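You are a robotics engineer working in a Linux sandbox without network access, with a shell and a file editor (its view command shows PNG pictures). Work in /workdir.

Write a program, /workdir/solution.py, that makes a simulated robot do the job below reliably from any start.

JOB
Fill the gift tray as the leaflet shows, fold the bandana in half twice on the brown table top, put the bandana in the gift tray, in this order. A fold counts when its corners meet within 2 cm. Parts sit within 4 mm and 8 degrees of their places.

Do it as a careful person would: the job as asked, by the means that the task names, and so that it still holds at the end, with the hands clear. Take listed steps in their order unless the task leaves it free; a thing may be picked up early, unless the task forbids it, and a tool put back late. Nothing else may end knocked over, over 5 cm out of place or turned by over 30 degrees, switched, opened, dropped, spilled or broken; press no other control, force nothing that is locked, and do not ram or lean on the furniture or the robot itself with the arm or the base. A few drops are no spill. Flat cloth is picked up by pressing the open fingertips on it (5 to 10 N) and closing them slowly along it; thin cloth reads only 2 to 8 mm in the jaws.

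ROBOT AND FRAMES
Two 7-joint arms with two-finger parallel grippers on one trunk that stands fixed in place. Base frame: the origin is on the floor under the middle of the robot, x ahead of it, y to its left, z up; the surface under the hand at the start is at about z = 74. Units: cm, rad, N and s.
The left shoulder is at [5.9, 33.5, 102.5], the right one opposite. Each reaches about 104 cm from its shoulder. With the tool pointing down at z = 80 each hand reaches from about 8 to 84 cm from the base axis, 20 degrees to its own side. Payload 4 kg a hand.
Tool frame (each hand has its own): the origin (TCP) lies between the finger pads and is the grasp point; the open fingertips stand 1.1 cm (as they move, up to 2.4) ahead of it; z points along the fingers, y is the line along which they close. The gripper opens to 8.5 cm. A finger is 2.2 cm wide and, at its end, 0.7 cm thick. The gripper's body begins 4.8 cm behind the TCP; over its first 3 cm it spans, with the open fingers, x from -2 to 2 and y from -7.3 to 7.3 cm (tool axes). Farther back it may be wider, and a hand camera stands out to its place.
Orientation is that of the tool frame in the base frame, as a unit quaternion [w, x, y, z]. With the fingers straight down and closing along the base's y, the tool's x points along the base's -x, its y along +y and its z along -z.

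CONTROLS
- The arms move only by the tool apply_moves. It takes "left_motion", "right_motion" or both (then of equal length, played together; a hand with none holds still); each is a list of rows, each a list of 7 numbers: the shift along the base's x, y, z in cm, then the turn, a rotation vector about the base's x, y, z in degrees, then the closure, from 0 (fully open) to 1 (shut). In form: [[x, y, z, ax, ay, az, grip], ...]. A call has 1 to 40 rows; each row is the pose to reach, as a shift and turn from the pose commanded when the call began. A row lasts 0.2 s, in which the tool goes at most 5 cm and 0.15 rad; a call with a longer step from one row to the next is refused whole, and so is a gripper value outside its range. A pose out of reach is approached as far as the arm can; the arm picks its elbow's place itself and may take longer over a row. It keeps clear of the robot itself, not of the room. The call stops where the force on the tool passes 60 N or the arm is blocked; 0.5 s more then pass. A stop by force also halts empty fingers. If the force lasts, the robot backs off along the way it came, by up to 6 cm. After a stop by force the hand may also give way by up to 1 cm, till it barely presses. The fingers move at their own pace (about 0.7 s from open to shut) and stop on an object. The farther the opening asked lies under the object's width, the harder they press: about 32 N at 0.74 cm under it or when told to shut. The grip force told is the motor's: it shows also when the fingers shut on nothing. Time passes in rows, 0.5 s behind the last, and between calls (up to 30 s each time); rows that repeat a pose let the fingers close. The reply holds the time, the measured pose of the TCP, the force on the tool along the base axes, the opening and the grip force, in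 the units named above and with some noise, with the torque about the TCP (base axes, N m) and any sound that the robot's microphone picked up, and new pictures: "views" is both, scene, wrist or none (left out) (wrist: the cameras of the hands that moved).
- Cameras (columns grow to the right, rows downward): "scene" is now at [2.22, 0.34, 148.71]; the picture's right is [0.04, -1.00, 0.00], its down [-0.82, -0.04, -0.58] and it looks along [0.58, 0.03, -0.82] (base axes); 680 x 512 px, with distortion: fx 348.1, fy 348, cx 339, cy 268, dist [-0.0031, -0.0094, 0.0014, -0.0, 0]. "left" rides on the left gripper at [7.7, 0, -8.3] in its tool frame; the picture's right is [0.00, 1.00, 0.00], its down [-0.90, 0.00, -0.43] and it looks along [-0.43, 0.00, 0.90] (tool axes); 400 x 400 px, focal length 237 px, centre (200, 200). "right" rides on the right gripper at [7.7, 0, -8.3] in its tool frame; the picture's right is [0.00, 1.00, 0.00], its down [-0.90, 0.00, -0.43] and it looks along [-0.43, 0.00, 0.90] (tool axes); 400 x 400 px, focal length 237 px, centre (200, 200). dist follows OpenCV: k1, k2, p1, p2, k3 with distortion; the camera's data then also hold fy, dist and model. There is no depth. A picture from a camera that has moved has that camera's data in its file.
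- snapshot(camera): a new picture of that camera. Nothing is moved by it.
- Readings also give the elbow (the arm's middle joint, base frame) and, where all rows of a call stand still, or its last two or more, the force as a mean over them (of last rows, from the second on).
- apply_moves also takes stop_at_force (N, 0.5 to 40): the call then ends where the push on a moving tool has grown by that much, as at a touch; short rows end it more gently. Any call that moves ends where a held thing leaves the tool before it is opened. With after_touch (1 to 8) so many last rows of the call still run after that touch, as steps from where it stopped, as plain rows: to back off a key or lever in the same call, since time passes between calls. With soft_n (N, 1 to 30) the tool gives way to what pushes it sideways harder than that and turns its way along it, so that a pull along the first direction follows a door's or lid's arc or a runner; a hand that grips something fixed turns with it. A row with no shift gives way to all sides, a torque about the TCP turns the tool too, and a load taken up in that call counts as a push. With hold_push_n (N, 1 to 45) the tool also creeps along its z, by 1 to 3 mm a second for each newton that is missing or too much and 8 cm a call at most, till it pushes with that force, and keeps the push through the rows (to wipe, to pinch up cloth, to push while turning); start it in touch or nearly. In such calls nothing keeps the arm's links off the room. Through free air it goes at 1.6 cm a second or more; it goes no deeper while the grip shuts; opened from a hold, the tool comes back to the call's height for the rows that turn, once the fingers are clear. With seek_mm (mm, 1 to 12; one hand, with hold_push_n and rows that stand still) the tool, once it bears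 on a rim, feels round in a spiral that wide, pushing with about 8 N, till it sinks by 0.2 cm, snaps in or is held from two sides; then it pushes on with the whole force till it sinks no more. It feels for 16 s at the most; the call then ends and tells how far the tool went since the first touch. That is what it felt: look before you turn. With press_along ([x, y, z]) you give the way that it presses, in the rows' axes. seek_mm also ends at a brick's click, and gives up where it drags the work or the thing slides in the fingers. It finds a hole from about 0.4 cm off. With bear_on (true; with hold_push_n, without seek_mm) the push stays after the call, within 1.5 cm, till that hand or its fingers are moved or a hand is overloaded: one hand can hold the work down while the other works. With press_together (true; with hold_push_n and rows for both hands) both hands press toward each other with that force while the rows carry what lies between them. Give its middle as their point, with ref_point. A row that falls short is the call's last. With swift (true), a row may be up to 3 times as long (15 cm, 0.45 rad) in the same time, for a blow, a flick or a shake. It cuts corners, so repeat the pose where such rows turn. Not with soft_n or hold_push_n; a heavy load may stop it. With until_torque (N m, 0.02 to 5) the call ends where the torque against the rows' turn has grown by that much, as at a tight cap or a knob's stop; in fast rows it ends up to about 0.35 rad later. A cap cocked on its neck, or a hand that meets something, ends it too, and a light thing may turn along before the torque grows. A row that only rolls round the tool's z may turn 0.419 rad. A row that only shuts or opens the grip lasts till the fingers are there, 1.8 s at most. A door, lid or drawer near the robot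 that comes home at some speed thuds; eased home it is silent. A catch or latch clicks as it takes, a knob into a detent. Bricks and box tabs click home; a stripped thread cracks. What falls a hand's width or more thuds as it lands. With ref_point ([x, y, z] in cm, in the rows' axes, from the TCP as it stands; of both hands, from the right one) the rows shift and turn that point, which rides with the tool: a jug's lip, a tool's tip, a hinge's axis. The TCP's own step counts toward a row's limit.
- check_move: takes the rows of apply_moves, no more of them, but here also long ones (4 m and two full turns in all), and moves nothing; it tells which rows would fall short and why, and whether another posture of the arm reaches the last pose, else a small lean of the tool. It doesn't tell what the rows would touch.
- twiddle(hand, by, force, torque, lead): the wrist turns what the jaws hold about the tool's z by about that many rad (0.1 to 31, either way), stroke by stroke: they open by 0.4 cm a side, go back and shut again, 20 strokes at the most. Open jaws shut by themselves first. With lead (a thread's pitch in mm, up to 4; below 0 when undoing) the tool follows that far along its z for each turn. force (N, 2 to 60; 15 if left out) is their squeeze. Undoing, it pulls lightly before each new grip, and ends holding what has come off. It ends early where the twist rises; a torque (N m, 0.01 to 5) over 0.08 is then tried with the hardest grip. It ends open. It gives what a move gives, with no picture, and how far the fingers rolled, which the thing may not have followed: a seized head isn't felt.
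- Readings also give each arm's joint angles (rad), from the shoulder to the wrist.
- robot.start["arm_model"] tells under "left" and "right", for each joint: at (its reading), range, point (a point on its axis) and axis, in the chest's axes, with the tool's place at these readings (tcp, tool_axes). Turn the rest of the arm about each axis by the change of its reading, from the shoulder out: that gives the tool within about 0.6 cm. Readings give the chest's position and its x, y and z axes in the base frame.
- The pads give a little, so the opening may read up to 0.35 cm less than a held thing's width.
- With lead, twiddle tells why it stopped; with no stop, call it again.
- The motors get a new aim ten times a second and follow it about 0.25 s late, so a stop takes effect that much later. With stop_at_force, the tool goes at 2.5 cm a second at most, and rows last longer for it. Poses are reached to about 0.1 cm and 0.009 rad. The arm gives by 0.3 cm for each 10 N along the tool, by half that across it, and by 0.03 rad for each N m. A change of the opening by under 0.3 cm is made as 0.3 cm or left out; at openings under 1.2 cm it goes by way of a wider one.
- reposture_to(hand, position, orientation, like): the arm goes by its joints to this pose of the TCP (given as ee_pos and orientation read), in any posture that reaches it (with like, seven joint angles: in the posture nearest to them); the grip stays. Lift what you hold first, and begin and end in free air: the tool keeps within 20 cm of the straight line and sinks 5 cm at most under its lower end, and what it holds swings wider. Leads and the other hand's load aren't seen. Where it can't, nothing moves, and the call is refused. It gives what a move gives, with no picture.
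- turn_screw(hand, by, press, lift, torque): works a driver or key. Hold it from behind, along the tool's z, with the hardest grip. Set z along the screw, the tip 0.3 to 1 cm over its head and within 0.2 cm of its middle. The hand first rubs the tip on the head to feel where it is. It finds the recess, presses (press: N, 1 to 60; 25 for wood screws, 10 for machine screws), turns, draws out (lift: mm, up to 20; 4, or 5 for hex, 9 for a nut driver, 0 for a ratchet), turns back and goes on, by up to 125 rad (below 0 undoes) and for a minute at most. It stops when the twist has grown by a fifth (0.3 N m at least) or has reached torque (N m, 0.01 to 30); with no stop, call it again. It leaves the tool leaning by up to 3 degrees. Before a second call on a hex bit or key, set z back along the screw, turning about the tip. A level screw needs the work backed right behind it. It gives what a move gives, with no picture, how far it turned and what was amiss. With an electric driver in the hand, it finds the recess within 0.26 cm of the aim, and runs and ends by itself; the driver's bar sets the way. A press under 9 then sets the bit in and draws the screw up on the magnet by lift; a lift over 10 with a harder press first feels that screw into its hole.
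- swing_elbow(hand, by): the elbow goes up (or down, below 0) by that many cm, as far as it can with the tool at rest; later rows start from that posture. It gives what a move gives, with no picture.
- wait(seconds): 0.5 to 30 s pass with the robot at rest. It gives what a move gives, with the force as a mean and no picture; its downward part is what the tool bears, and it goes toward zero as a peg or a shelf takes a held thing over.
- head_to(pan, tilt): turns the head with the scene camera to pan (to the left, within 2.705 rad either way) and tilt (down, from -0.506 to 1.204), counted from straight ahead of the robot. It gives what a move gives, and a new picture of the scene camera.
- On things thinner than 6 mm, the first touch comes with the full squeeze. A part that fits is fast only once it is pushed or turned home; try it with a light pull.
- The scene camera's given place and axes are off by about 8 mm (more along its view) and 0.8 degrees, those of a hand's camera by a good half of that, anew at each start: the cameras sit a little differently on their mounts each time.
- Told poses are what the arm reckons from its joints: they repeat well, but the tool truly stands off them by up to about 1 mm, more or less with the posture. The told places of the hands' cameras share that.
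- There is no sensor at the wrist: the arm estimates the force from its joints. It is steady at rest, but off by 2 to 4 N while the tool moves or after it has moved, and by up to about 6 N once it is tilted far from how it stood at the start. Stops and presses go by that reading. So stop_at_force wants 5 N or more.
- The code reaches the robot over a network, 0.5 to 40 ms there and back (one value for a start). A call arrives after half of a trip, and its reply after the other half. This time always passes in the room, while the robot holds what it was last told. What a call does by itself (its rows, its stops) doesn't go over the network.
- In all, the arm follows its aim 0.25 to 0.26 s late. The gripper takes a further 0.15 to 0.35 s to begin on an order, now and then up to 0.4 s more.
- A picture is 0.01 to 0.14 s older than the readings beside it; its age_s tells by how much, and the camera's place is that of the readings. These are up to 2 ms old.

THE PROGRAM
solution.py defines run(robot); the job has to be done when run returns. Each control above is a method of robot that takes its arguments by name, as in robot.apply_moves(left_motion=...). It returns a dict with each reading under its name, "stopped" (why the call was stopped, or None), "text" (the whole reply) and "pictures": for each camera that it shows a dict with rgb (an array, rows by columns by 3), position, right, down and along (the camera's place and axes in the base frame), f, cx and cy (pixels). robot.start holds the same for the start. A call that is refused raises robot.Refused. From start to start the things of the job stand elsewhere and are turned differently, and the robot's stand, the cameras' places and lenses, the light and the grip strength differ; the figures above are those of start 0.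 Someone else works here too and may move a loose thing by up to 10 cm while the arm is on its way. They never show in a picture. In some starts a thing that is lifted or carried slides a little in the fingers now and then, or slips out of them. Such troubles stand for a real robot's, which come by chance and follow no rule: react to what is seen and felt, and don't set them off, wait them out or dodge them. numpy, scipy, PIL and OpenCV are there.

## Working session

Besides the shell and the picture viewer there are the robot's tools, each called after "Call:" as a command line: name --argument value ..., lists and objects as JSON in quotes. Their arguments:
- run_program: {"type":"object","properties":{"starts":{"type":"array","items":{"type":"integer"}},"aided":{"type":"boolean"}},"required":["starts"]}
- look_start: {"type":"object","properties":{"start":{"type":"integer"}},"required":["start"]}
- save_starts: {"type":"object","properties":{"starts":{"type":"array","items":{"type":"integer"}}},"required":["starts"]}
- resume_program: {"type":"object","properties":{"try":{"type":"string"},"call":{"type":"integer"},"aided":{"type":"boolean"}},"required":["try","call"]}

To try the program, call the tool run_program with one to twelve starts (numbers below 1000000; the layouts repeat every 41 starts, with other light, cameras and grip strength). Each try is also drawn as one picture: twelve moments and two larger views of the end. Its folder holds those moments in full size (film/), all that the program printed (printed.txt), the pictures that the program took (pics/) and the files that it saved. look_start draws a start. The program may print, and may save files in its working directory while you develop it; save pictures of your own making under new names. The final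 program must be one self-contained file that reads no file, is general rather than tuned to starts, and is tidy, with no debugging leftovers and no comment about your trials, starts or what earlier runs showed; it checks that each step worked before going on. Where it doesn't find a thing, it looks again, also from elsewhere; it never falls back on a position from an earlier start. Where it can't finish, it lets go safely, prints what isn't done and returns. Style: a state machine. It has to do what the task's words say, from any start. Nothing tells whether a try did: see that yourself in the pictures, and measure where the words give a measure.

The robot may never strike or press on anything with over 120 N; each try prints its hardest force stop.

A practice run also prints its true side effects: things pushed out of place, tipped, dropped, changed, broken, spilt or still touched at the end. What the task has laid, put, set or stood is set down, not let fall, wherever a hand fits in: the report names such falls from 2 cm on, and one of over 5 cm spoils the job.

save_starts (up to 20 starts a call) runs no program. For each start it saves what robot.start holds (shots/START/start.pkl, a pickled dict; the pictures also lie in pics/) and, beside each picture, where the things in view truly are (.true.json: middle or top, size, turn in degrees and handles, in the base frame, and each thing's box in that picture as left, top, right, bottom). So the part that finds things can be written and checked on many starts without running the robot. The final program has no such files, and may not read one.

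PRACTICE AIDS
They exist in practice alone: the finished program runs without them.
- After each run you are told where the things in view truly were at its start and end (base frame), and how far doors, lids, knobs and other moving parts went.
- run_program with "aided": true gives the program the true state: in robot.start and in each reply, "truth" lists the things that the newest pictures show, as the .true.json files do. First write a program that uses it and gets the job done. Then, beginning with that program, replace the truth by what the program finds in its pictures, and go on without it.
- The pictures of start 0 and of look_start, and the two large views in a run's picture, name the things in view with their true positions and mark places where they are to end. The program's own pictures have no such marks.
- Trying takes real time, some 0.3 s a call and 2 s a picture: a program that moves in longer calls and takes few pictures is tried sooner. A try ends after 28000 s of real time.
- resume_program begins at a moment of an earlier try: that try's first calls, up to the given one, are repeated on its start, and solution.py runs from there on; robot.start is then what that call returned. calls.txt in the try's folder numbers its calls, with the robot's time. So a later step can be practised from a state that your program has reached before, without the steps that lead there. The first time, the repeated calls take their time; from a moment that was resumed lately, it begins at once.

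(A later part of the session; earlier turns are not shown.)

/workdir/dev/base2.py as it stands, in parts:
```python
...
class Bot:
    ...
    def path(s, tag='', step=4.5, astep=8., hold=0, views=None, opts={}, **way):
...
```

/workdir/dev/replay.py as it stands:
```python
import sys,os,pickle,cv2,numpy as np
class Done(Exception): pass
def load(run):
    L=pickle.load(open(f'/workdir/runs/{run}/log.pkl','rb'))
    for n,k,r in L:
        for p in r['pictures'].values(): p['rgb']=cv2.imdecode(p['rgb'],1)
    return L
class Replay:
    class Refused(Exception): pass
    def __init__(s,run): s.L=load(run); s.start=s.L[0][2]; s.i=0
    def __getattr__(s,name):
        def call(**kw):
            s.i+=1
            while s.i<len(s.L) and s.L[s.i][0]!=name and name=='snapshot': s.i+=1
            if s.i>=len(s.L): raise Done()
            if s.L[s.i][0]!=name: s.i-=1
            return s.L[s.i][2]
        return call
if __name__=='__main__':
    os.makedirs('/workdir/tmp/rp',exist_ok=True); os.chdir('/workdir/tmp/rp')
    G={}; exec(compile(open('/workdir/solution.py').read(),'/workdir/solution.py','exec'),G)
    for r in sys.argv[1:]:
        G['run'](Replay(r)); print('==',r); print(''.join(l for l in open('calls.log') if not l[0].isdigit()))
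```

```bash
cd /workdir && awk '/STATE take_part pink 0/{f=1} f' runs/092_start21/calls.log | head -70 | cut -c1-190
```

```text
STATE take_part pink 0
  plan pink 0.9 [0.  0.  4.4] lean [ 0. -0.] [0.15 0.  ] yaw 150 161
115 apply t212.2 r373  r[5] [ 60.54 -36.44  85.48] F[-0.3, 1.0, 0.6] w3.2 g0.0 q[ 0.5  1.1 -0.1] 
116 snaps t0.0 r374 camera=right 
  confirm pink 75 0.9 [ 0.01 -0.05  0.  ]
117 apply t213.0 r375  r[1] [ 60.5 -36.6  82.4] F[-1.3, 1.0, 1.2] w3.2 g0.0 q[ 0.5  1.  -0.1] 
118 apply t215.3 r378 stop_at_force=7 r[9] [ 60.55 -36.54  78.38] F[0.0, 0.8, 0.7] w3.2 g0.0 q[ 0.5  0.9 -0.1] 
119 apply t217.2 r380  r[1] [ 60.55 -36.53  78.4 ] F[-0.1, 0.8, 0.7] w1.6 g20.9 q[ 0.5  0.9 -0.1] 
  take [ 0.01  0.01 -0.04] width 1.6 20.9
120 apply t218.1 r381  r[2] [ 60.56 -36.55  79.89] F[-0.8, -0.3, -0.4] w1.6 g20.6 q[ 0.5  0.9 -0.1] 
STATE seat_part pink 0
121 apply t220.2 r383  r[8] [ 66.16 -45.91  86.59] F[-0.5, 1.1, 0.2] w1.6 g20.4 q[0.5 1.2 0.1] 
122 snaps t0.0 r384 camera=right 
  held 29 0.81 [-0.06 -0.02 -0.01] [-0.09  0.21 -0.02]
  host 132 0.89 [-0.03  0.    0.01] [ 0.   -0.01  0.2 ]
123 apply t221.4 r386  r[3] [ 66.18 -45.92  84.08] F[0.1, 1.8, 0.7] w1.6 g21.4 q[0.4 1.2 0.1] 
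124 snaps t0.0 r387 camera=right 
  held 32 0.84 [ 0.03 -0.04  0.  ] [-0.09  0.1  -0.05]
  host 116 0.86 [ 0.05  0.01 -0.  ] [-0.   -0.   -0.23]
125 apply t222.8 r389 stop_at_force=6 r[4] [ 66.21 -45.97  82.95] F[-0.8, 1.2, 0.6] w1.6 g20.9 q[0.4 1.1 0.1] 
126 apply t224.5 r392 stop_at_force=6 r[6] [ 66.3  -45.9   82.01] F[-1.0, 0.8, 0.6] w1.6 g20.6 q[0.4 1.1 0.1] 
127 apply t226.8 r395 stop_at_force=6 r[7] [ 66.26 -45.95  80.96] F[-0.2, 0.6, 1.6] w1.6 g20.8 q[0.4 1.1 0.1] stopped in row 7 (right hand): the force on the tool changed by as much as was a
  seat pink -0.01 [-0.2, 0.6, 1.6]
128 apply t227.9 r396  r[1] [ 66.24 -45.96  80.93] F[-0.3, 0.5, 1.0] w2.72 g0.0 q[0.4 1.1 0.1] 
129 apply t229.6 r398  r[6] [ 66.21 -45.93  87.95] F[-0.8, 1.6, -0.4] w2.72 g0.1 q[0.4 1.3 0.1] 
STATE check_part pink 0
130 snaps t0.0 r398 camera=right 
  confirm tray 32 0.73 [-1.02 -2.02 -0.  ]
  confirm insert 56 0.28 [0.09 0.25 0.  ]
  confirm pink 33 0.63 [ 0.02  0.39 -0.  ]
131 apply t233.4 r403  r[14] [ 64.86 -47.76  93.57] F[-0.9, 0.9, 0.5] w2.72 g0.1 q[0.1 1.3 1.5] 
132 snaps t0.0 r404 camera=right 
  confirm tray 47 0.53 [-0.34 -1.81 -0.  ]
  confirm insert 94 0.37 [0.15 0.1  0.  ]
  confirm pink 35 0.61 [-0.14  0.73 -0.  ]
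133 apply t238.6 r410  r[20] [ 64.82 -47.66  93.58] F[-0.5, 1.0, 1.6] w2.72 g0.1 q[ 0.7  1.4 -1. ] 
134 apply t239.9 r412  r[4] [ 64.83 -47.77  93.62] F[-1.5, 0.5, 0.9] w2.72 g0.1 q[ 0.8  1.4 -1.3] 
135 snaps t0.0 r412 camera=right 
  confirm tray 29 0.81 [ 0.59  0.64 -0.  ]
  confirm insert 124 0.51 [ 0.08 -0.53  0.  ]
  confirm pink 26 0.44 [ 0.05 -0.12 -0.  ]
! not seated pink
STATE next_part pink 0
STATE take_part pink 1
136 apply t241.5 r415  r[2] [ 65.76 -47.15  91.03] F[-1.4, -0.2, 1.3] w2.72 g0.1 q[ 0.8  1.4 -1.4] 
137 snaps t0.0 r416 camera=right 
  found pink 401 0.95 14 0.45 [ 68.87 -43.49  74.8 ] 71.5
  found pink 393 0.77 27 0.71 [ 71.38 -44.36  75.2 ] -177.8
  found pink 384 0.94 15 0.45 [ 73.44 -45.08  74.8 ] -109.9
138 apply t244.3 r419  r[7] [ 65.67 -47.17  98.  ] F[-0.1, 1.3, 0.7] w2.72 g0.2 q[ 0.6  1.5 -0.6] 
139 snaps t0.0 r419 camera=right 
  found pink 647 0.83 15 0.2 [ 68.87 -43.49  74.8 ] 71.5
  found pink 628 0.82 16 0.24 [ 70.61 -44.03  74.8 ] 69.5
  found pink 627 0.77 24 0.27 [ 73.42 -45.12  75.2 ] 73.7
140 apply t247.9 r424  r[6] [ 66.51 -55.53  99.63] F[-1.4, 0.4, 0.2] w2.72 g0.1 q[ 0.8  1.4 -1.1] 
141 snaps t0.0 r425 camera=right 
  found pink 416 0.8 13 0.23 [ 72.81 -44.59  75.2 ] 128.4
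  found pink 417 0.79 16 0.23 [ 70.43 -43.75  74.8 ] 71.3
  found pink 376 0.82 14 0.31 [ 67.64 -43.63  74.8 ] 71.4
142 apply t254.1 r432  r[20] [ 70.21 -35.95  99.95] F[-0.3, 0.1, 0.2] w2.72 g0.0 q[0.2 1.6 1.1] 
143 apply t255.4 r434  r[4] [ 70.68 -32.93  99.99] F[0.2, 0.5, 1.1] w2.72 g0.1 q[0.1 1.7 1.4] 
144 snaps t0.0 r434 camera=right 
  found pink 66 0.83 60 0.71 [ 60.18 -42.26  74.4 ] -0.3
  found pink 44 0.49 48 0.62 [ 58.41 -41.97  74.4 ] -150.7
  found pink 23 0.38 26 0.58 [ 72.89 -46.6   74.4 ] 85.4
145 apply t259.7 r439  r[8] [ 50.72 -57.03 100.07] F[0.1, 1.3, 0.2] w2.72 g0.1 q[0.3 1.3 1.5] 
146 snaps t0.0 r440 camera=right 
  found pink 12 0.49 8 0.73 [ 56.33 -41.28  74.8 ] -15.3
147 apply t264.4 r446  r[18] [ 50.72 -32.95  99.97] F[-1.6, -0.2, 0.8] w2.72 g0.1 q[ 0.8  1.3 -1.1] 
148 snaps t0.0 r447 camera=right 
```

```bash
cd /workdir && awk '/STATE take_part gold ring 0/{f=1} f' runs/092_start14/calls.log | head -80 | cut -c1-190
```

```text
STATE take_part gold ring 0
  plan gold ring 1.1 [0.   0.   2.66] lean [-0.  0.] [-0.01 -0.11] yaw 135 122
182 apply t364.0 r615  r[9] [ 61.38 -29.78  83.59] F[0.8, -0.6, 1.1] w4.28 g0.0 q[ 0.5  1.  -0.6] 
183 snaps t0.0 r615 camera=right 
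  confirm gold ring 51 1.0 [ 0.04 -0.03 -0.  ]
184 apply t364.8 r616  r[1] [ 61.51 -29.79  80.74] F[-0.3, -1.1, 1.9] w4.28 g0.0 q[ 0.4  1.  -0.5] 
185 apply t367.3 r620 stop_at_force=7 r[10] [ 61.44 -29.86  76.62] F[-0.4, -0.6, 3.1] w4.28 g0.0 q[ 0.4  0.9 -0.5] 
186 apply t368.4 r621  r[1] [ 61.44 -29.86  76.62] F[-0.4, -0.7, 3.1] w2.6 g16.6 q[ 0.4  0.9 -0.5] 
  take [-0.   -0.04 -0.05] width 2.6 16.6
187 apply t369.3 r623  r[2] [ 61.42 -29.84  78.18] F[0.5, -2.1, 0.1] w2.6 g16.5 q[ 0.4  0.9 -0.5] 
STATE seat_part gold ring 0
188 apply t371.6 r627  r[9] [ 58.06 -47.04  87.51] F[-0.5, -1.8, 0.5] w2.6 g16.9 q[ 0.5  1.1 -0.4] 
189 snaps t0.0 r628 camera=right 
  held 32 0.78 [-0.01  0.   -0.01] [ 0.01 -0.07 -0.  ]
  host 124 0.95 [0.   0.01 0.02] [ 0.02 -0.   -0.11]
190 apply t372.8 r631  r[3] [ 58.12 -47.03  85.11] F[0.9, -0.2, 1.2] w2.6 g16.6 q[ 0.5  1.  -0.4] 
191 snaps t0.0 r632 camera=right 
  held 32 0.78 [-0.04  0.01 -0.  ] [ 0.01 -0.03 -0.  ]
  host 99 0.94 [-0.   -0.    0.01] [ 0.   -0.    0.03]
192 apply t374.2 r634 stop_at_force=6 r[4] [ 58.19 -47.04  83.99] F[0.1, -0.9, 1.9] w2.6 g16.4 q[ 0.5  1.  -0.4] 
193 apply t375.9 r637 stop_at_force=6 r[6] [ 58.11 -47.08  83.13] F[0.0, -1.2, 2.4] w2.6 g16.1 q[ 0.5  1.  -0.4] 
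194 apply t379.1 r643 stop_at_force=6 r[12] [ 58.05 -47.04  80.8 ] F[-0.5, -1.5, 2.2] w2.6 g17.0 q[ 0.5  0.9 -0.4] stopped in row 12 (right hand): the force on the tool changed by as much as
  seat gold ring 0.0 [-0.5, -1.5, 2.2]
195 apply t380.2 r646  r[1] [ 58.05 -47.04  80.8 ] F[-0.2, -1.5, 1.6] w3.72 g0.0 q[ 0.5  0.9 -0.4] 
196 apply t381.9 r648  r[6] [ 58.05 -47.08  87.76] F[1.6, -0.7, -0.2] w3.72 g0.1 q[ 0.5  1.1 -0.4] 
STATE check_part gold ring 0
197 snaps t0.0 r648 camera=right 
  confirm tray 13 1.0 [-0.07 -0.04  0.  ]
  confirm insert 122 0.94 [0.02 0.   0.  ]
  confirm gold ring 35 0.97 [-0.08 -0.04 -0.  ]
  sits gold ring [-0.03  0.09 -0.  ] 0.0
STATE next_part gold ring 0
STATE take_part silver ring 0
  plan silver ring 1.2 [0.   0.   2.66] lean [-0. -0.] [-0.01 -0.09] yaw 129 122
198 apply t385.7 r655  r[10] [ 60.33 -21.07  83.65] F[0.1, -0.7, 2.6] w4.11 g0.0 q[ 0.5  1.  -0.8] 
199 snaps t0.0 r655 camera=right 
  confirm silver ring 51 1.0 [0.01 0.06 0.  ]
200 apply t386.5 r656  r[1] [ 60.39 -20.97  80.78] F[-0.3, -1.7, 1.5] w4.11 g0.1 q[ 0.5  1.  -0.8] 
201 apply t389.0 r660 stop_at_force=7 r[10] [ 60.35 -20.93  76.53] F[-0.3, -1.7, 2.2] w4.11 g0.1 q[ 0.4  0.9 -0.8] 
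202 apply t390.1 r662  r[1] [ 60.35 -20.93  76.64] F[-1.1, -2.0, 3.8] w2.57 g17.0 q[ 0.4  0.9 -0.8] 
  take [-0.01  0.05 -0.14] width 2.57 17.0
203 apply t391.0 r663  r[2] [ 60.33 -20.98  78.15] F[0.3, -0.9, 0.7] w2.57 g16.5 q[ 0.4  0.9 -0.8] 
STATE seat_part silver ring 0
204 apply t393.7 r667  r[11] [ 58.04 -46.88  87.45] F[0.3, -1.1, 0.6] w2.57 g16.0 q[ 0.5  1.1 -0.5] 
205 snaps t0.0 r668 camera=right 
  held 31 0.76 [0.13 0.03 0.  ] [ 0.03 -0.01 -0.  ]
  host 135 0.94 [0.   0.   0.03] [ 0.02 -0.03 -0.01]
206 apply t394.9 r670  r[3] [ 58.07 -46.85  85.07] F[-1.0, -2.0, 1.6] w2.57 g16.4 q[ 0.5  1.  -0.4] 
207 snaps t0.0 r671 camera=right 
  held 32 0.78 [ 0.   -0.01 -0.  ] [ 0.01 -0.01 -0.  ]
  host 106 0.94 [ 0.03 -0.01  0.01] [-0.   -0.02  0.07]
! cannot leave silver ring
STATE set_part_down silver ring 0
208 apply t395.9 r673  r[2] [ 58.08 -46.86  89.01] F[0.5, -0.9, -0.6] w2.57 g16.4 q[ 0.5  1.1 -0.5] 
209 snaps t0.0 r674 camera=right 
  held 29 0.71 [-0.03 -0.   -0.01] [ 0.01 -0.02 -0.  ]
set_part_down: there is no place to set the silver ring down
! set_part_down silver ring there is no place to set the silver ring down
Traceback (most recent call last):
  File "solution.py", line 1895, in run
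    state = state() if self.attempt < MOST_ATTEMPTS else self.give_up()
            ~~~~~^^
  File "solution.py", line 1950, in set_part_down
    self.handler.set_down()
    ~~~~~~~~~~~~~~~~~~~~~^^
  File "solution.py", line 1294, in set_down
    raise Trouble(f'there is no place to set the {thing.name} down')
<run_path>.Trouble: there is no place to set the silver ring down
STATE recover silver ring 0
210 apply t398.1 r678  r[4] [ 65.43 -53.72  97.53] F[0.3, -0.3, -0.4] w2.57 g16.5 q[ 0.5  1.2 -0.4] 
211 snaps t0.0 r679 camera=right 
  confirm tray 61 0.97 [ 0.04 -0.04 -0.  ]
212 apply t399.3 r682  r[3] [ 65.43 -53.64  89.04] F[0.7, 0.0, -0.5] w2.57 g16.6 q[ 0.5  1.  -0.4] 
213 snaps t0.0 r683 camera=right 
  held 36 0.88 [-0.05 -0.03 -0.01] [-0.04 -0.03  0.01]
recover: there is no place to set the silver ring down
! recover silver ring there is no place to set the silver ring down
Traceback (most recent call last):
  File "solution.py", line 1895, in run
    state = state() if self.attempt < MOST_ATTEMPTS else self.give_up()
```

```bash
cd /workdir && cat src/c_vision.py && cat src/b_things.py && cat dev/snaps.py dev/off.py
```

```text
# ---------------------------------------------------------------- seeing

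def tip_reach(opening):
    """How far the fingertips stand ahead of the TCP."""
    return np.sqrt(32.66 - (opening / 2 - .55) ** 2) - 3.255


def finger_shades(opening):
    """Boxes in the tool frame that cover all that the palm and the fingers hide from the hand's camera."""
    tip, palm = tip_reach(opening), Solid(0, 0, (3.6, 7), -8, -4.9)
    return [palm] + [Solid(0, side * (opening / 2 + middle), size, tip - far, tip - near) for side in (-1, 1)
                     for middle, size, far, near in ((.6, (2.6, 1.6), 2, -.2), (1., (2.8, 2.4), 4, 1.2), (1.9, (3.6, 4.2), 7.5, 3))]


class Camera:
    """What is learnt about one camera: the error of its mount (cm, degrees), and how it shows the table's brown."""

    def __init__(self):
        self.mount, self.calibrated, self.brown = np.zeros(6), False, None


class View:
    """One picture, with the camera that took it, its hand's tool at that moment, and points along the arms in view."""

    def __init__(self, picture, camera, tool=None, opening=0., limbs=()):
        axes = np.array([picture['right'], picture['down'], picture['along']]).T
        self.told = Frame(picture['position'], Rotation.from_matrix(axes).as_matrix())
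        self.camera, self.tool, self.limbs = camera, tool, limbs
        self.shades = finger_shades(opening) if tool else []
        self.f, self.centre = vec(picture['f'], picture.get('fy', picture['f'])), vec(picture['cx'], picture['cy']) - .5
        rgb = np.asarray(picture['rgb'], np.float32)
        if picture.get('dist') is not None:
            lens = np.array([[self.f[0], 0, self.centre[0]], [0, self.f[1], self.centre[1]], [0, 0, 1]])
            rgb = cv2.undistort(rgb, lens, vec(*picture['dist']))
        self.rgb, self.size = cv2.GaussianBlur(rgb, (0, 0), .7), vec(*rgb.shape[1::-1])
        if camera.brown is None:
            camera.brown = self.table_colour()

    def colour(self):
        """A mask for each colour, told by red and blue against green and by brightness, all against the table's."""
        logs = np.log(self.rgb + 4) - self.camera.brown
        red, blue, light = logs[..., 0] - logs[..., 1], logs[..., 2] - logs[..., 1], logs.mean(2)
        brown = (np.abs(red) < .12) & (np.abs(blue + 1.7 * red) < .15)
        return {
            'brown': brown,
            'gold': (blue + 2 * red < -.21) & (blue < -.04) & (red > -.2) & (red < .3),
            'green': (red < -.2) & (blue < np.minimum(-.25 - red, .15)),
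            'teal': (red < -.62) & (blue > .22) & (blue < .52),
            'blue': (red < -.1) & (blue > .2 + .7 * np.minimum(-red, .3) + .25 * np.maximum(-.45 - red, 0)),
            'red': (red > .05) & (blue > .08) & (blue + red > .28),
            'pale': (red > -.45) & (red < -.13) & (blue > .02) & (blue < .43) & (light > -.1),
            'black': (light < -.6) & (red < -.1) & (blue > .05) & (blue < .4)}

    @property
    def eye(self):
        return self.told @ Frame(self.camera.mount[:3], turn(self.camera.mount[3:]))

    def logs_at(self, points):
        pixels = self.project(points)
        return np.log(self.sample(pixels[None, self.inside(pixels)])[0] + 4)

    def table_colour(self):
        """The commonest brown in the direction of the table top."""
        found = self.logs_at(np.array(list(itertools.product(range(35, 90), range(-65, 45), [TABLE])), float))
        tint, middle = found[:, [0, 2]] - found[:, [1]], vec(.33, -.38)
        for width in (.18, .13, .1, .1):
            chosen = norm(tint - middle, axis=1) < width
            middle = np.median(tint[chosen], 0)
        return np.median(found[chosen], 0)

    def take_colours_from(self, tray_pose):
        """The table's sheen shifts its colour in close views; the tray's matt floor is the steadier standard."""
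        floor = np.array(list(itertools.product(range(-6, 7), range(-8, 9), [TRAY_WALL])), float)
        self.camera.brown = np.median(self.logs_at(tray_pose(floor)), 0) - (.58, .815, 1.)

    def project(self, points):
        q = self.eye.inv(points)
        return q[..., :2] / np.maximum(q[..., 2:], .5) * self.f + self.centre

    def inside(self, pixels, margin=1):
        return ((pixels >= margin) & (pixels <= self.size - 1 - margin)).all(-1)

    def ground(self, pixels, z):
        """Where the rays of these pixels meet the level z."""
        eye = self.eye
        rays = np.c_[(pixels - self.centre) / self.f, np.ones(len(pixels))] @ eye.R.T
        return eye.p + rays * ((z - eye.p[2]) / np.minimum(rays[:, 2], -.05))[:, None]

    def sample(self, pixels, image=None):
        pixels = pixels.astype(np.float32)
        return cv2.remap(self.rgb if image is None else image, pixels[..., 0], pixels[..., 1], cv2.INTER_CUBIC,
                         borderMode=cv2.BORDER_REPLICATE)

    def sees(self, points, placed, own=None):
        """Which points are in the picture and hidden neither by the fingers nor by the placed things."""
        eye, seen = self.eye.p, self.inside(self.project(points), 4)
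        for thing, pose in placed.items():
            local, origin = pose.inv(points), pose.inv(eye)
            for solid in thing.solids:
                seen &= ~solid.hides(local, origin, -.09 if thing is own else .1)
        for solid in self.shades:
            seen &= ~solid.hides(self.tool.inv(points), self.tool.inv(eye))
        return seen

    def cover(self, placed):
        """A mask of the pixels that the arms, the fingers and the placed things take up."""
        mask = np.zeros(self.rgb.shape[:2], np.uint8)
        corners = np.array(list(itertools.product((-1, 1), repeat=3)))
        shapes = [(pose, solid, 3 if thing.name == 'leaflet' else .3) for thing, pose in placed.items() for solid in thing.solids]
        for pose, solid, margin in shapes + [(self.tool, solid, 0) for solid in self.shades]:
            points = pose(solid.mid + corners * (solid.half + margin))
            if self.eye.inv(points)[:, 2].max() > 1:
                cv2.fillConvexPoly(mask, cv2.convexHull(np.round(self.project(points)).astype(np.int32)), 1)
        for point in self.limbs:
            depth = self.eye.inv(point)[2]
            if depth > 12:
                cv2.circle(mask, np.round(self.project(point)).astype(int).tolist(), int(8 * self.f[0] / depth), 1, -1)
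        return mask > 0

    def cloth(self):
        """A mask of the bandana with its white pattern."""
        teal = cv2.morphologyEx(self.colour['teal'].astype(np.uint8), cv2.MORPH_OPEN, np.ones((2, 2), np.uint8))
        near = cv2.morphologyEx(teal, cv2.MORPH_CLOSE, np.ones((15, 15), np.uint8))
        return ndimage.binary_fill_holes(near)


class Finder:
    """Finds a thing by colour: a pose is good where its shape covers its colours and just outside they end."""

    def __init__(self, thing, views, others):
        self.thing, self.views, self.maps = thing, views, []
        colours = [solid.colour for solid in thing.looks]
        for view in views:
            unknown = view.cover(others) | view.colour['black'] | view.cloth()
            against = np.where(view.colour['brown'], -1, -.3)
            self.maps.append(np.array([np.pad(np.where(view.colour[c], 1, against) * ~unknown, 1) for c in colours]))
        self.skins = [self.skin(0), self.skin(.7 * thing.grain)]

    def skin(self, grow):
        skins = [solid.grown(grow).skin(self.thing.grain) for solid in self.thing.looks]
        parts = [(points, areas, np.full(len(points), index)) for index, (points, areas) in enumerate(skins)]
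        points, areas, colour = (np.concatenate(column) for column in zip(*parts))
        scatter = np.random.default_rng(0).uniform(-.4, .4, points.shape) * self.thing.grain
        return points + np.cross(scatter, areas / norm(areas, axis=1, keepdims=True)), areas, colour

    def rate(self, R, p):
        """For each pose its score, and the share of its visible area that shows its colours."""
        sums = np.zeros((2, 3, len(p)))
        for view, evidence in zip(self.views, self.maps):
            eye = view.eye
            spin, shift = (eye.R.T @ R).astype(np.float32), eye.inv(p).astype(np.float32)
            for k, (points, areas, colour) in enumerate(self.skins):
                q = spin @ points.T.astype(np.float32) + shift[:, :, None]
                depth = np.maximum(q[:, 2], 2)
                area = np.maximum(-((spin @ areas.T.astype(np.float32)) * q).sum(1), 0) / depth ** 3 * view.f[0] ** 2
                u, v = (np.clip(q[:, i] / depth * view.f[i] + view.centre[i] + 1.5, 0, view.size[i] + 1).astype(int) for i in (0, 1))
                found = evidence[colour, v, u]
                sums[k] += (area * found).sum(1), (area * (found > 0)).sum(1), (area * (found != 0)).sum(1)
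        (score, coloured, seen), (_, coloured_wide, seen_wide) = sums
        spill = np.clip((coloured_wide - coloured) / np.maximum(seen_wide - seen, .15 * seen + 1), 0, 1)
        return score + .3 * coloured - 1.2 * spill * coloured, coloured / (seen + 10)

    def spots(self, z, rng):
        """Places at the level z within the blobs of the thing's colour; those in a blob of about its size count most."""
        spots, chances = [], []
        for view, evidence in zip(self.views, self.maps):
            _, labels, blobs, centres = cv2.connectedComponentsWithStats((evidence[0, 1:-1, 1:-1] > 0).astype(np.uint8))
            v, u = np.nonzero(labels)
            inward = rng.uniform(size=(len(u), 1)) ** .3
            spots.append(view.ground(np.c_[u, v] * (1 - inward) + centres[labels[v, u]] * inward, z))
            area = blobs[labels[v, u], cv2.CC_STAT_AREA] * (norm(spots[-1] - view.eye.p, axis=1) / view.f[0]) ** 2
            ratio = area / (4 * self.thing.looks[0].half[0] * self.thing.looks[0].half[1])
            chances.append(np.minimum(3 * ratio, 1) / np.maximum(ratio / 3, 1) ** 2)
        return np.vstack(spots), np.concatenate(chances)

    def search(self, allowed, floor=lambda spots: TABLE, rests=None, rng=np.random.default_rng(0)):
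        """The best pose whose place passes the test allowed, with its score and share; None if nothing shows."""
        best = None
        for rest in rests or self.thing.rests[:1]:
            middle = rest(self.thing.looks[0].mid)
            spots, chances = self.spots(TABLE + middle[2], rng)
            chances = chances * allowed(spots)
            if not chances.any():
                continue
            count = int(np.clip(np.count_nonzero(chances), 400, 2500))
            tries = np.c_[spots[rng.choice(len(spots), count, p=chances / chances.sum()), :2], rng.uniform(0, 360, count)]
            tries[:, :2] -= (Rotation.from_euler('z', tries[:, 2:], degrees=True).apply(middle))[:, :2]
            for spread in (2., 1.4, 1., .7, .5, .3, .2, .12, .07):
                R = Rotation.from_euler('z', tries[:, 2:], degrees=True).as_matrix()
                p = np.c_[tries[:, :2], np.zeros(len(tries)) + floor(tries[:, :2])] + R @ rest.p
                score, share = self.rate(R @ rest.R, p)
                order = np.argsort(-np.where(allowed(p), score, -np.inf))[:int(4 + 25 * spread)]
                top = (score[order[0]], share[order[0]], Frame(p[order[0]], R[order[0]] @ rest.R))
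                scatter = spread * self.thing.grain * vec(1, 1, 50 / self.thing.radius)
                tries = np.vstack([tries[order], np.repeat(tries[order], 8, 0) + rng.normal(size=(8 * len(order), 3)) * scatter])
            if best is None or top[0] > best[0]:
                best = top
        return best


class Match:
    """The edges of a picture that lie nearest to the visible edges of a thing, within about sigma pixels."""

    def __init__(self, view, thing, placed, sigma):
        self.view, self.thing, pose = view, thing, placed[thing]
        edges = thing.edges[view.sees(pose(thing.edges[:, :3]), placed, thing)]
        self.points, self.count, self.agreeing = edges[:, :3], len(edges), 0
        if not len(edges):
            return
        pixels = view.project(pose(self.points))
        along = view.project(pose(self.points + .05 * edges[:, 3:])) - pixels
        self.normals = along[:, ::-1] * (1, -1) / np.maximum(norm(along, axis=1, keepdims=True), 1e-9)
        steps = np.arange(-3 * sigma - 1, 3 * sigma + 1.01, .5)
        profile = view.sample(pixels[:, None] + self.normals[:, None] * steps[:, None])
        slope, steps = norm(profile[:, 2:] - profile[:, :-2], axis=2), steps[1:-1]
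        peak = np.pad((slope[:, 1:-1] >= slope[:, 2:]) & (slope[:, 1:-1] >= slope[:, :-2]), ((0, 0), (1, 1)))
        k = np.clip((peak * np.minimum(slope, 30) * np.exp(-.5 * (steps / sigma) ** 2)).argmax(1), 1, len(steps) - 2)
        rows = np.arange(len(k))
        before, top, after = slope[rows, k - 1], slope[rows, k], slope[rows, k + 1]
        offset = steps[k] + .25 * (before - after) / np.minimum(before - 2 * top + after, -1e-6) * peak[rows, k]
        self.pixels = pixels + self.normals * offset[:, None]
        self.weights = np.clip((top - 3) / 12, 0, 1) * peak[rows, k]
        self.agreeing = int(((self.weights > .2) & (np.abs(offset) < 1.3)).sum())

    def linear(self, pose):
        """The misses in pixels, and how they change with the thing's pose and with the camera's mount."""
        eye, points = self.view.eye, pose(self.points)
        q = eye.inv(points)
        across = self.normals * self.view.f / q[:, 2:]
        a = np.c_[across, -(across * q[:, :2]).sum(1) / q[:, 2]]
        world = a @ eye.R.T
        miss = ((self.view.project(points) - self.pixels) * self.normals).sum(1)
        return miss, np.c_[world, np.radians(np.cross(points - pose.p, world))], -np.c_[a, np.radians(np.cross(q, a))]


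def freedom(shifts, turns, axes=np.eye(3)):
    """How far a pose may be off along and about the given axes (cm, degrees), as the weights of a prior."""
    return np.kron(np.eye(2), axes) @ np.diag(1 / np.r_[shifts, turns] ** 2) @ np.kron(np.eye(2), axes.T)


ON_THE_TABLE = freedom((3, 3, .02), (.02, .02, 30))


def solve(matches, placed, priors, sigma, camera=None):
    """Moves the things in priors (thing: expected pose and freedom), and the camera's mount, onto the matches."""
    slot = {thing: np.arange(6) + 6 * k + 6 for k, thing in enumerate(priors)}
    for _ in range(3):
        H, g = np.zeros((6 + 6 * len(slot),) * 2), np.zeros(6 + 6 * len(slot))
        H[:6, :6] = np.eye(6) * (3 if camera else 1e12)
        g[:6] = 3 * camera.mount if camera else 0
        for thing, (expected, weight) in priors.items():
            H[np.ix_(slot[thing], slot[thing])] = weight
            g[slot[thing]] = weight @ np.r_[placed[thing].p - expected.p, turn_of(placed[thing].R @ expected.R.T)]
        for match in matches:
            if match.count:
                miss, by_pose, by_mount = match.linear(placed[match.thing])
                J, index = np.c_[by_mount, by_pose], np.r_[:6, slot[match.thing]]
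                weight = match.weights / (1 + (miss / (.6 * sigma)) ** 2) ** 2
                H[np.ix_(index, index)] += J.T @ (weight[:, None] * J)
                g[index] += J.T @ (weight * miss)
        step = -np.linalg.solve(H, g)
        for thing, index in slot.items():
            placed[thing] = placed[thing].shifted(step[index[:3]]).turned(step[index[3:]])
        if camera:
            camera.mount = camera.mount + step[:6]


def fit(views, placed, priors, camera=None, sigmas=(4, 3, 2, 1.4, 1)):
    """Fits the things in priors to the pictures' edges. Tells for each how many edge points agree, and their share."""
    for sigma in sigmas:
        matches = [Match(view, thing, placed, sigma) for view in views for thing in priors]
        solve(matches, placed, priors, sigma, camera)
    result = {}
    for thing in priors:
        agreeing, count = np.sum([(m.agreeing, m.count) for m in matches if m.thing is thing], 0)
        result[thing] = agreeing, agreeing / max(count, 1)
    return result


def find_leaflet(view, others):
    """The leaflet's pose by its foot: a pale line as long as itself, with bare table before it and beside it."""
    x, y = np.meshgrid(np.arange(30, 130, .5), np.arange(-100, 60, .5), indexing='ij')
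    pixels, known = view.project(np.stack([x, y, 0 * x + TABLE], -1)), ~view.cover(others) & ~view.cloth()
    contrast = view.sample(pixels, (known * (view.colour['pale'] * 1. - view.colour['brown'])).astype(np.float32)) * view.inside(pixels)
    offsets, best = np.stack(np.meshgrid(*[np.arange(-30, 30.1, .5)] * 2, 0, indexing='ij'), -1)[:, :, 0], (.55, None)
    for yaw in range(-130, -49, 2):
        along, behind, _ = np.moveaxis(frame(yaw=yaw).inv(offsets), -1, 0)
        face, front = (np.abs(along) < 20.5) & (behind > 0) & (behind < 1.5), (np.abs(along) < 21) & (behind < 0) & (behind > -1.5)
        beside = (np.abs(along) > 22) & (np.abs(along) < 27) & (behind > 0) & (behind < 1.5)
        score = cv2.filter2D(contrast, -1, .4 * face / face.sum() - .3 * front / front.sum() - .3 * beside / beside.sum())
        k = np.unravel_index(score.argmax(), score.shape)
        if score[k] > best[0]:
            best = score[k], frame(x[k], y[k], TABLE, yaw) @ Frame(R=turn((-27, 0, 0)))
    print('  leaflet', best[0], best[1] and (best[1].p, heading(best[1].R[:, 0])))  #D
    return best[1]


def rib_signs(views, placed, tray):
    """How much more the tray's walls show ribs where its pose expects them than at the other end."""
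    signs = []
    for end in (1, -1):
        total = 1e-6
        for view, side in itertools.product(views, (-1, 1)):
            grid = np.stack(np.meshgrid(side * np.linspace(10.1, 10.4, 4), end * (SLOT_Y + np.arange(-2, 2.01, .1)), (2.4, 2.95),
                                        indexing='ij'), -1)
            points = placed[tray](grid.transpose(0, 2, 1, 3).reshape(8, -1, 3))
            if view.sees(points[-1], {t: pose for t, pose in placed.items() if t is not tray}).all():
                light = np.log(view.sample(view.project(points)).mean(2) + 4).reshape(4, 2, -1).mean(0)
                total += np.abs(light - ndimage.gaussian_filter1d(light, 6, mode='nearest'))[:, 6:-6].mean()
        signs.append(total)
    return signs[0] / signs[1]


# ---------------------------------------------------------------- the things (cm)

TABLE = 74.
TRAY_SIZE, TRAY_HEIGHT, TRAY_WALL = (21.8, 28.4), 3., .4
SLOT_Y, INSERT_Y, BED_Y = 6.93, 10.86, -3.9       # the divider, the insert and the bandana in the tray
INSERT_TOP, POCKET_DEPTH, WELL_DEPTH = 3.8, 1.6, 1.6
POCKET_X = {'yellow': -8.2, 'green': -5.1, 'blue': -2., 'pink': 1.1}
WELL_X, PEG_X, PEG_TOP, RING_HEIGHT = 4.75, 8.39, 6.6, 1.5
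CLOTH_SIDE, DOT_PITCH = 33., 2.82


class Thing:
    """A rigid thing: its shape and its looks.

    solids are its body, looks the coloured shapes by which it is found, edges the lines by which it is
    measured, spins the turns about its upright axis that leave it as it was, and rests the ways it may lie
    other than upright."""

    def __init__(self, name, solids, edges, spins=(0,), looks=None, grain=.45, rests=()):
        self.name, self.solids, self.edges, self.spins = name, solids, np.vstack(edges), spins
        self.looks, self.grain, self.rests = looks or solids, grain, [Frame(), *rests]
        self.radius = norm(solids[0].mid[:2]) + norm(solids[0].half[:2])
        self.points = np.vstack([solid.skin(.7)[0] for solid in solids] + [self.edges[::2, :3]])

    def distance(self, points, pose):
        local = pose.inv(points)
        return np.min([solid.distance(local) for solid in self.solids], 0)


def lying(rotation_vector, height):
    return Frame(height * UP, turn(rotation_vector))


def make_things():
    """Each thing stands on the origin of its own frame."""
    (width, length), any_spin = TRAY_SIZE, range(0, 360, 15)
    walls = [Solid(side * (width - TRAY_WALL) / 2, 0, (TRAY_WALL, length), 0, TRAY_HEIGHT) for side in (-1, 1)]
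    walls += [Solid(0, side * (length - TRAY_WALL) / 2, (width, TRAY_WALL), 0, TRAY_HEIGHT) for side in (-1, 1)]
    ribs = [(i * 10.25, SLOT_Y + j * .85) for i in (-1, 1) for j in (-1, 1)]
    things = [
        Thing('tray', walls + [Solid(0, 0, TRAY_SIZE, 0, TRAY_WALL)] + [Solid(x, y, (.5, .4), 0, TRAY_HEIGHT) for x, y in ribs],
              [box_edges((21.86, 28.4), 0, TRAY_HEIGHT)],
              looks=[Solid(0, 0, TRAY_SIZE, 0, TRAY_HEIGHT, 'pale')], grain=2.),
        Thing('divider', [Solid(0, 0, (20.9, 1.2), 0, 3.6, 'gold')], [box_edges((20.9, 1.22), 0, 3.56)], (0, 180), grain=.8,
              rests=[lying((90, 0, 0), .6), lying((0, 7.2, 0), 1.3), lying((0, 0, 0), TRAY_HEIGHT - TRAY_WALL)]),
        Thing('insert', [Solid(0, 0, (20, 5.6), 0, INSERT_TOP, 'red'), Solid(PEG_X, 0, 1.5, INSERT_TOP, PEG_TOP, 'red')],
              [box_edges((20, 5.56), 0, INSERT_TOP), circle(WELL_X, 0, INSERT_TOP, 3.3), circle(PEG_X, 0, PEG_TOP, 1.5)]
              + [rectangle(x, 0, INSERT_TOP, (2.48, 1.67)) for x in POCKET_X.values()]
              + [circle(x, -1.85, INSERT_TOP, 1.2) for x in POCKET_X.values()], grain=1.),
        Thing('pot', [Solid(0, 0, 3.2, 0, 3.3)], [circle(0, 0, 0, 3.15), circle(0, 0, 3.2, 3.22)], any_spin,
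              looks=[Solid(0, 0, 3.2, 2.2, 3.2, 'pale')], rests=[lying((90, 0, 0), 1.6)]),
        Thing('leaflet', [Solid(0, 0, (42, .4), 0, 29.7)], [line((-21, 0, 0), (21, 0, 0))])]
    for colour in POCKET_X:
        body, cap = Solid(0, 0, (2.4, 1.6), 0, 3.5, {'yellow': 'gold', 'pink': 'red'}.get(colour, colour)), Solid(0, 0, 1.3, 3.5, 5, 'gold')
        things.append(Thing(colour, [body, cap], [box_edges((2.37, 1.53), 0, 3.43), circle(0, 0, 4.93, 1.3)], (0, 180),
                            rests=[lying((90, 0, 0), .8), lying((0, 90, 0), 1.2)]))
    for name, looks in (('gold ring', Solid(0, 0, 2.6, .4, RING_HEIGHT, 'gold', 1.5)), ('silver ring', Solid(0, 0, 2.7, 1.4, 1.45, 'pale', 1.8))):
        things.append(Thing(name, [Solid(0, 0, 2.6, 0, RING_HEIGHT)], [circle(0, 0, 1.46, 2.61), circle(0, 0, 1.46, 1.93)],
                            any_spin, looks=[looks], grain=.3, rests=[lying((90, 0, 0), 1.3)]))
    return {thing.name: thing for thing in things}
import sys,os; sys.path.insert(0,'/workdir/dev')
from replay import *
run=sys.argv[1]; L=load(run); cols=int(sys.argv[2]); sc=float(sys.argv[3]); ims=[]
a,b=(int(x) for x in sys.argv[4].split(':')) if len(sys.argv)>4 else (0,9999)
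for i,(n,k,r) in enumerate(L):
    if n=='snapshot' and a<=i<b:
        for p in r['pictures'].values():
            im=cv2.resize(p['rgb'][:,:,::-1],(int(400*sc),int(400*sc)),interpolation=cv2.INTER_AREA if sc<1 else cv2.INTER_CUBIC); cv2.putText(im,str(i),(5,15),0,.5,(255,255,255),1); ims.append(im)
while len(ims)%cols: ims.append(ims[0]*0)
cv2.imwrite('/workdir/tmp/m.png',np.vstack([np.hstack(ims[i:i+cols]) for i in range(0,len(ims),cols)]))
# offline harness: solution.py namespace + replay of a run's log
import sys,os; sys.path.insert(0,'/workdir/dev')
from replay import *
os.makedirs('/workdir/tmp/rp',exist_ok=True); os.chdir('/workdir/tmp/rp')
exec(compile(open('/workdir/solution.py').read(),'/workdir/solution.py','exec'),globals())
def begin(run):
    global LOG
    LOG=Logged(Replay(run)); setup(LOG)
```

```bash
cd /workdir && awk '/STATE take_part divider 0/{f=1} f' runs/092_start14/calls.log | head -100 | cut -c1-170 | grep -v '^  found' | head -75; cat tmp/t4.py | head -30
```

```text
STATE take_part divider 0
  plan divider 10.6 [-2.2   0.    4.16] lean [32.    0.71] [ 0. -0.] yaw 91 91
15 apply t48.0 r94  r[20] [ 80.59 -17.9   92.2 ] F[0.2, 0.4, 0.9] w5.41 g0.1 q[ 0.6  0.9 -0.6] 
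16 apply t50.6 r98  r[10] [ 85.13 -19.4   83.9 ] F[-0.7, -0.2, -0.1] w4.23 g0.0 q[ 0.7  0.7 -1.3] 
17 snaps t0.0 r99 camera=right 
  confirm divider 104 0.95 [ 0.05  0.   -0.  ]
18 apply t51.4 r101  r[1] [ 86.83 -19.39  81.46] F[-0.5, -0.1, 1.8] w4.23 g0.1 q[ 0.7  0.7 -1.3] 
19 apply t53.9 r105 stop_at_force=7 r[10] [ 88.78 -19.36  77.71] F[0.3, -0.5, 1.0] w4.23 g0.0 q[ 0.7  0.7 -1.4] 
20 apply t55.2 r107  r[1] [ 88.79 -19.36  77.82] F[2.0, -1.0, 2.5] w1.21 g43.4 q[ 0.7  0.7 -1.4] 
  take [-0.1  -0.01 -0.2 ] width 1.21 43.4
21 apply t56.3 r110  r[2] [ 88.75 -19.43  79.19] F[0.4, -0.3, -0.5] w1.21 g43.8 q[ 0.7  0.7 -1.4] 
STATE seat_part divider 0
22 apply t60.4 r118  r[14] [ 63.11 -56.06  91.01] F[0.1, -0.5, 0.8] w1.21 g43.4 q[ 0.7  1.4 -0.9] 
23 snaps t0.0 r119 camera=right 
  held 30 0.81 [-0.04  0.1   0.01] [ 0.28 -0.   -0.3 ]
  host 52 1.0 [ 0.02  0.03 -0.03] [-0.01  0.02  0.02]
24 apply t62.5 r123  r[4] [ 56.08 -56.38  84.91] F[1.7, -0.3, 0.7] w1.21 g44.2 q[ 0.7  1.1 -0.7] 
25 apply t67.4 r131 stop_at_force=18 r[22] [ 56.23 -56.38  81.16] F[0.5, -0.8, 2.8] w1.21 g43.7 q[ 0.7  1.  -0.7] stopped in row 22 (right hand): the force on the tool ch
  level 0.22 [0.5, -0.8, 2.8]
26 apply t68.9 r136  r[5] [ 63.14 -56.13  91.34] F[0.0, -1.1, 1.1] w1.21 g43.7 q[ 0.7  1.4 -0.9] 
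27 snaps t0.0 r137 camera=right 
  slid? (np.int64(27), np.float64(0.6923076923076923)) (np.int64(49), np.float64(0.6712328767123288))
  held 49 0.67 [ 0.4  -0.06  0.36] [-0.09  6.98  0.14]
  host 53 1.0 [ 0.01 -0.02 -0.02] [-0.01  0.01 -0.05]
28 apply t71.0 r142  r[5] [ 63.12 -56.34  84.07] F[0.2, 0.0, 0.4] w1.21 g43.9 q[ 0.7  1.3 -0.8] 
29 apply t72.7 r144 stop_at_force=6 r[6] [ 63.14 -56.47  82.15] F[0.3, -0.4, 1.0] w1.21 g43.9 q[ 0.6  1.4 -0.8] 
30 apply t81.3 r154 stop_at_force=14 r[40] [ 63.13 -56.74  81.42] F[1.1, -0.1, 1.2] w1.21 g43.9 q[ 0.6  1.3 -0.7] 
31 apply t88.8 r164 stop_at_force=14 r[35] [ 63.14 -56.77  80.99] F[0.2, -1.4, -0.2] w1.21 g44.0 q[ 0.6  1.3 -0.8] 
32 apply t91.0 r169 stop_at_force=6 r[11] [ 63.18 -56.73  79.68] F[-0.6, -1.0, 2.1] w1.21 g43.4 q[ 0.6  1.3 -0.7] stopped in row 9 (right hand): the force on the tool cha
33 apply t92.7 r171 stop_at_force=9 r[4] [ 63.16 -56.75  79.64] F[0.0, -1.4, 2.2] w1.21 g43.8 q[ 0.6  1.3 -0.7] stopped in row 4 (right hand): the force on the tool chang
  seat divider 0.71 [0.0, -1.4, 2.2]
! rim divider 0 0.71
34 apply t94.6 r175  r[6] [ 63.07 -56.43  85.39] F[0.7, -1.3, 0.9] w1.21 g43.7 q[ 0.6  1.4 -0.8] 
35 apply t96.1 r179  r[5] [ 56.03 -55.86  85.86] F[0.6, -0.6, 1.1] w1.21 g44.4 q[ 0.7  1.1 -0.7] 
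36 apply t101.0 r189 stop_at_force=18 r[22] [ 56.17 -55.93  81.13] F[-1.3, 1.5, 12.9] w1.21 g43.9 q[ 0.7  1.  -0.7] 
  level -0.66 [-1.3, 1.5, 12.9]
37 apply t102.6 r192  r[5] [ 63.12 -55.77  90.85] F[0.3, -1.0, 0.0] w1.21 g43.9 q[ 0.7  1.4 -0.9] 
38 snaps t0.0 r193 camera=right 
  slid? (np.int64(21), np.float64(0.525)) (np.int64(50), np.float64(0.6410256410256411))
  held 50 0.64 [ 0.29 -0.05  2.12] [-0.08  7.01  0.73]
  host 41 0.82 [-0.13 -0.13 -0.  ] [0.   0.   1.18]
39 apply t104.2 r197  r[4] [ 63.01 -56.59  85.74] F[-0.7, -1.0, 0.6] w1.21 g43.9 q[ 0.6  1.4 -0.8] 
40 apply t106.0 r200 stop_at_force=6 r[6] [ 63.03 -56.77  83.98] F[0.3, -0.1, 0.6] w1.21 g43.9 q[ 0.6  1.4 -0.7] 
41 apply t114.5 r210 stop_at_force=14 r[40] [ 63.04 -57.07  83.21] F[0.2, 0.6, 0.5] w1.21 g43.5 q[ 0.6  1.4 -0.7] 
42 apply t122.0 r223 stop_at_force=14 r[35] [ 63.04 -56.97  82.74] F[0.4, -0.3, 0.3] w1.21 g44.1 q[ 0.6  1.3 -0.8] 
43 apply t124.7 r228 stop_at_force=6 r[11] [ 63.   -56.92  80.16] F[0.9, -0.9, 0.7] w1.21 g44.3 q[ 0.6  1.3 -0.7] 
  seat divider -0.55 [0.9, -0.9, 0.7]
44 apply t125.9 r230  r[1] [ 63.   -56.92  80.16] F[0.8, -1.1, 1.2] w2.28 g0.1 q[ 0.6  1.3 -0.7] 
45 apply t127.6 r232  r[6] [ 63.05 -56.97  87.2 ] F[0.6, -0.5, 0.3] w2.28 g0.0 q[ 0.6  1.4 -0.8] 
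STATE check_part divider 0
46 apply t130.9 r236  r[14] [ 62.95 -54.57  91.33] F[0.8, -0.9, 0.7] w2.28 g0.1 q[0.4 1.3 0.6] 
47 snaps t0.0 r237 camera=right 
  confirm tray 44 0.94 [-0.04 -0.26 -0.01]
  confirm divider 59 0.83 [ 0.53  0.05 -0.  ]
  sits divider [ 0.03 -0.53 -0.  ] 2.9
48 apply t135.7 r243  r[20] [ 62.95 -54.52  91.31] F[0.7, 0.0, 0.5] w2.28 g0.1 q[ 0.9  1.4 -1.9] 
49 apply t137.0 r244  r[4] [ 62.88 -54.54  91.35] F[0.5, -0.3, 0.5] w2.28 g0.1 q[ 1.   1.5 -2.3] 
50 snaps t0.0 r245 camera=right 
  confirm tray 101 0.99 [ 0.06  0.03 -0.01]
  confirm divider 56 0.88 [ 0.28 -0.28 -0.  ]
  sits divider [-0.   -0.32  0.01] 2.4
! not seated divider
STATE next_part divider 0
STATE take_part divider 1
51 apply t138.7 r247  r[5] [ 62.92 -54.56  91.06] F[-0.5, -1.0, 0.7] w2.28 g0.1 q[ 0.9  1.4 -1.9] 
52 snaps t0.0 r248 camera=right 
53 apply t143.1 r255  r[12] [ 62.99 -54.58  97.99] F[0.7, -0.5, 0.3] w2.28 g0.0 q[ 0.7  1.5 -0.6] 
54 snaps t0.0 r256 camera=right 
  plan divider 0.7 [-2.2   0.    3.46] lean [-0.29  7.19] [-0.02 -0.02] yaw 92 92
55 apply t146.7 r262  r[5] [ 62.95 -57.5   85.75] F[1.0, -0.9, 1.2] w2.81 g0.0 q[ 0.6  1.4 -0.8] 
56 snaps t0.0 r263 camera=right 
  confirm divider 97 0.92 [-0.04 -0.03  0.  ]
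57 apply t147.5 r264  r[1] [ 62.91 -57.31  82.9 ] F[0.3, -0.2, 2.2] w2.81 g0.0 q[ 0.6  1.3 -0.7] 
58 apply t150.0 r267 stop_at_force=7 r[10] [ 62.84 -56.79  78.77] F[1.0, -1.8, 1.9] w2.81 g0.1 q[ 0.6  1.3 -0.7] 
59 apply t151.3 r269  r[1] [ 62.84 -56.79  78.8 ] F[1.2, -1.8, 2.4] w1.21 g43.5 q[ 0.6  1.3 -0.7] 
import sys,re; sys.path.insert(0,'/workdir/dev')
from off import *
import off
st=pickle.load(open('/workdir/tmp/state_6.pkl','rb'))
def view(L,i):
    r=L[i][2]; h=L[i][1]['camera']; j=max(k for k in range(i+1) if h+'_ee_pos' in L[k][2]); q=L[j][2]; w,x,y,z=q[h+'_orientation']
    c=Camera(); c.mount,c.calibrated,c.brown=st['cams'][h]
    return View(r['pictures'][h],c,Frame(q[h+'_ee_pos'],Rotation.from_quat([x,y,z,w]).as_matrix()),q[h+'_gripper_width'])
if __name__=='__main__':
  for run in ('085','086','087','088','089','090','091'):
    L=load(run+'_start6'); lines=open(f'/workdir/runs/{run}_start6/calls.log').read().split('\n')
    for k,l in enumerate(lines):
        if l.startswith('! crease'): take=[float(x) for x in re.findall(r'\[([^\]]*)\]',l)[-2].split()]; pl=[float(x.split()[0]) for x in re.findall(r"\[([^\]]*)\]",l)[:2]]
        if l.startswith('! pinch') and len(l.split(' w ')[1].split())==2:
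            i=int(lines[k-1].split()[0]); print(run,l)
            for j in (i,i+1):
                if L[j][0]=='snapshot':
                    v=view(L,j); line=frame(take[0],take[1],TABLE+.2,take[2]); print('    ',L[j][1]['camera'],end=''); [symmetry(v,line@frame(0,pl[L[j][1]["camera"]=="right"]),4 if abs(pl[0])>8 else 2)]
```

```bash
cd /workdir && cat > tmp/t5.py <<'E'
import sys; sys.path.insert(0,'/workdir/dev')
from off import *
run=sys.argv[1]; L=load(run); S=pickle.load(open(f'/workdir/runs/{run}/states.pkl','rb'))
ims=[]
for i in map(int,sys.argv[2:]):
    r=L[i][2]
    for t in r.get('truth',[]):
        if t['name'] in('divider bar','gift tray'): print(i,{k:v for k,v in t.items() if k in('name','centre','yaw','top_z','tilt','size','tilt_deg','up')})
    ims.append(cv2.resize(r['pictures']['right']['rgb'][:,:,::-1],(600,600),interpolation=cv2.INTER_CUBIC))
print([t for t in L[23][2]['truth'] if t['name']=='divider bar'])
cv2.imwrite('/workdir/tmp/m.png',np.hstack(ims))
E
python tmp/t5.py 092_start14 23 27 38
```

```text
23 {'name': 'gift tray', 'centre': [70.1, -54.0, 75.5], 'size': [21.8, 28.4, 3.0], 'yaw': 91.0, 'tilt': 0}
23 {'name': 'divider bar', 'centre': [63.1, -54.0, 88.6], 'size': [20.9, 1.2, 3.6], 'yaw': -89.0, 'tilt': 1}
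23 {'name': 'gift tray', 'size': [20.8, 19.8], 'yaw': 91.0}
27 {'name': 'gift tray', 'centre': [70.1, -54.0, 75.5], 'size': [21.8, 28.4, 3.0], 'yaw': 91.0, 'tilt': 0}
27 {'name': 'divider bar', 'centre': [63.1, -54.0, 88.9], 'size': [20.9, 1.2, 3.6], 'yaw': -89.0, 'tilt': 1}
27 {'name': 'gift tray', 'size': [20.8, 19.8], 'yaw': 91.0}
38 {'name': 'gift tray', 'centre': [70.0, -54.6, 75.5], 'size': [21.8, 28.4, 3.0], 'yaw': 92.0, 'tilt': 0}
38 {'name': 'divider bar', 'centre': [63.1, -53.7, 88.4], 'size': [20.9, 1.2, 3.6], 'yaw': -89.0, 'tilt': 1}
38 {'name': 'gift tray', 'size': [20.8, 19.8], 'yaw': 92.0}
[{'name': 'divider bar', 'centre': [63.1, -54.0, 88.6], 'size': [20.9, 1.2, 3.6], 'yaw': -89.0, 'tilt': 1, 'foot_top_z': [86.7, 90.6]}]
```

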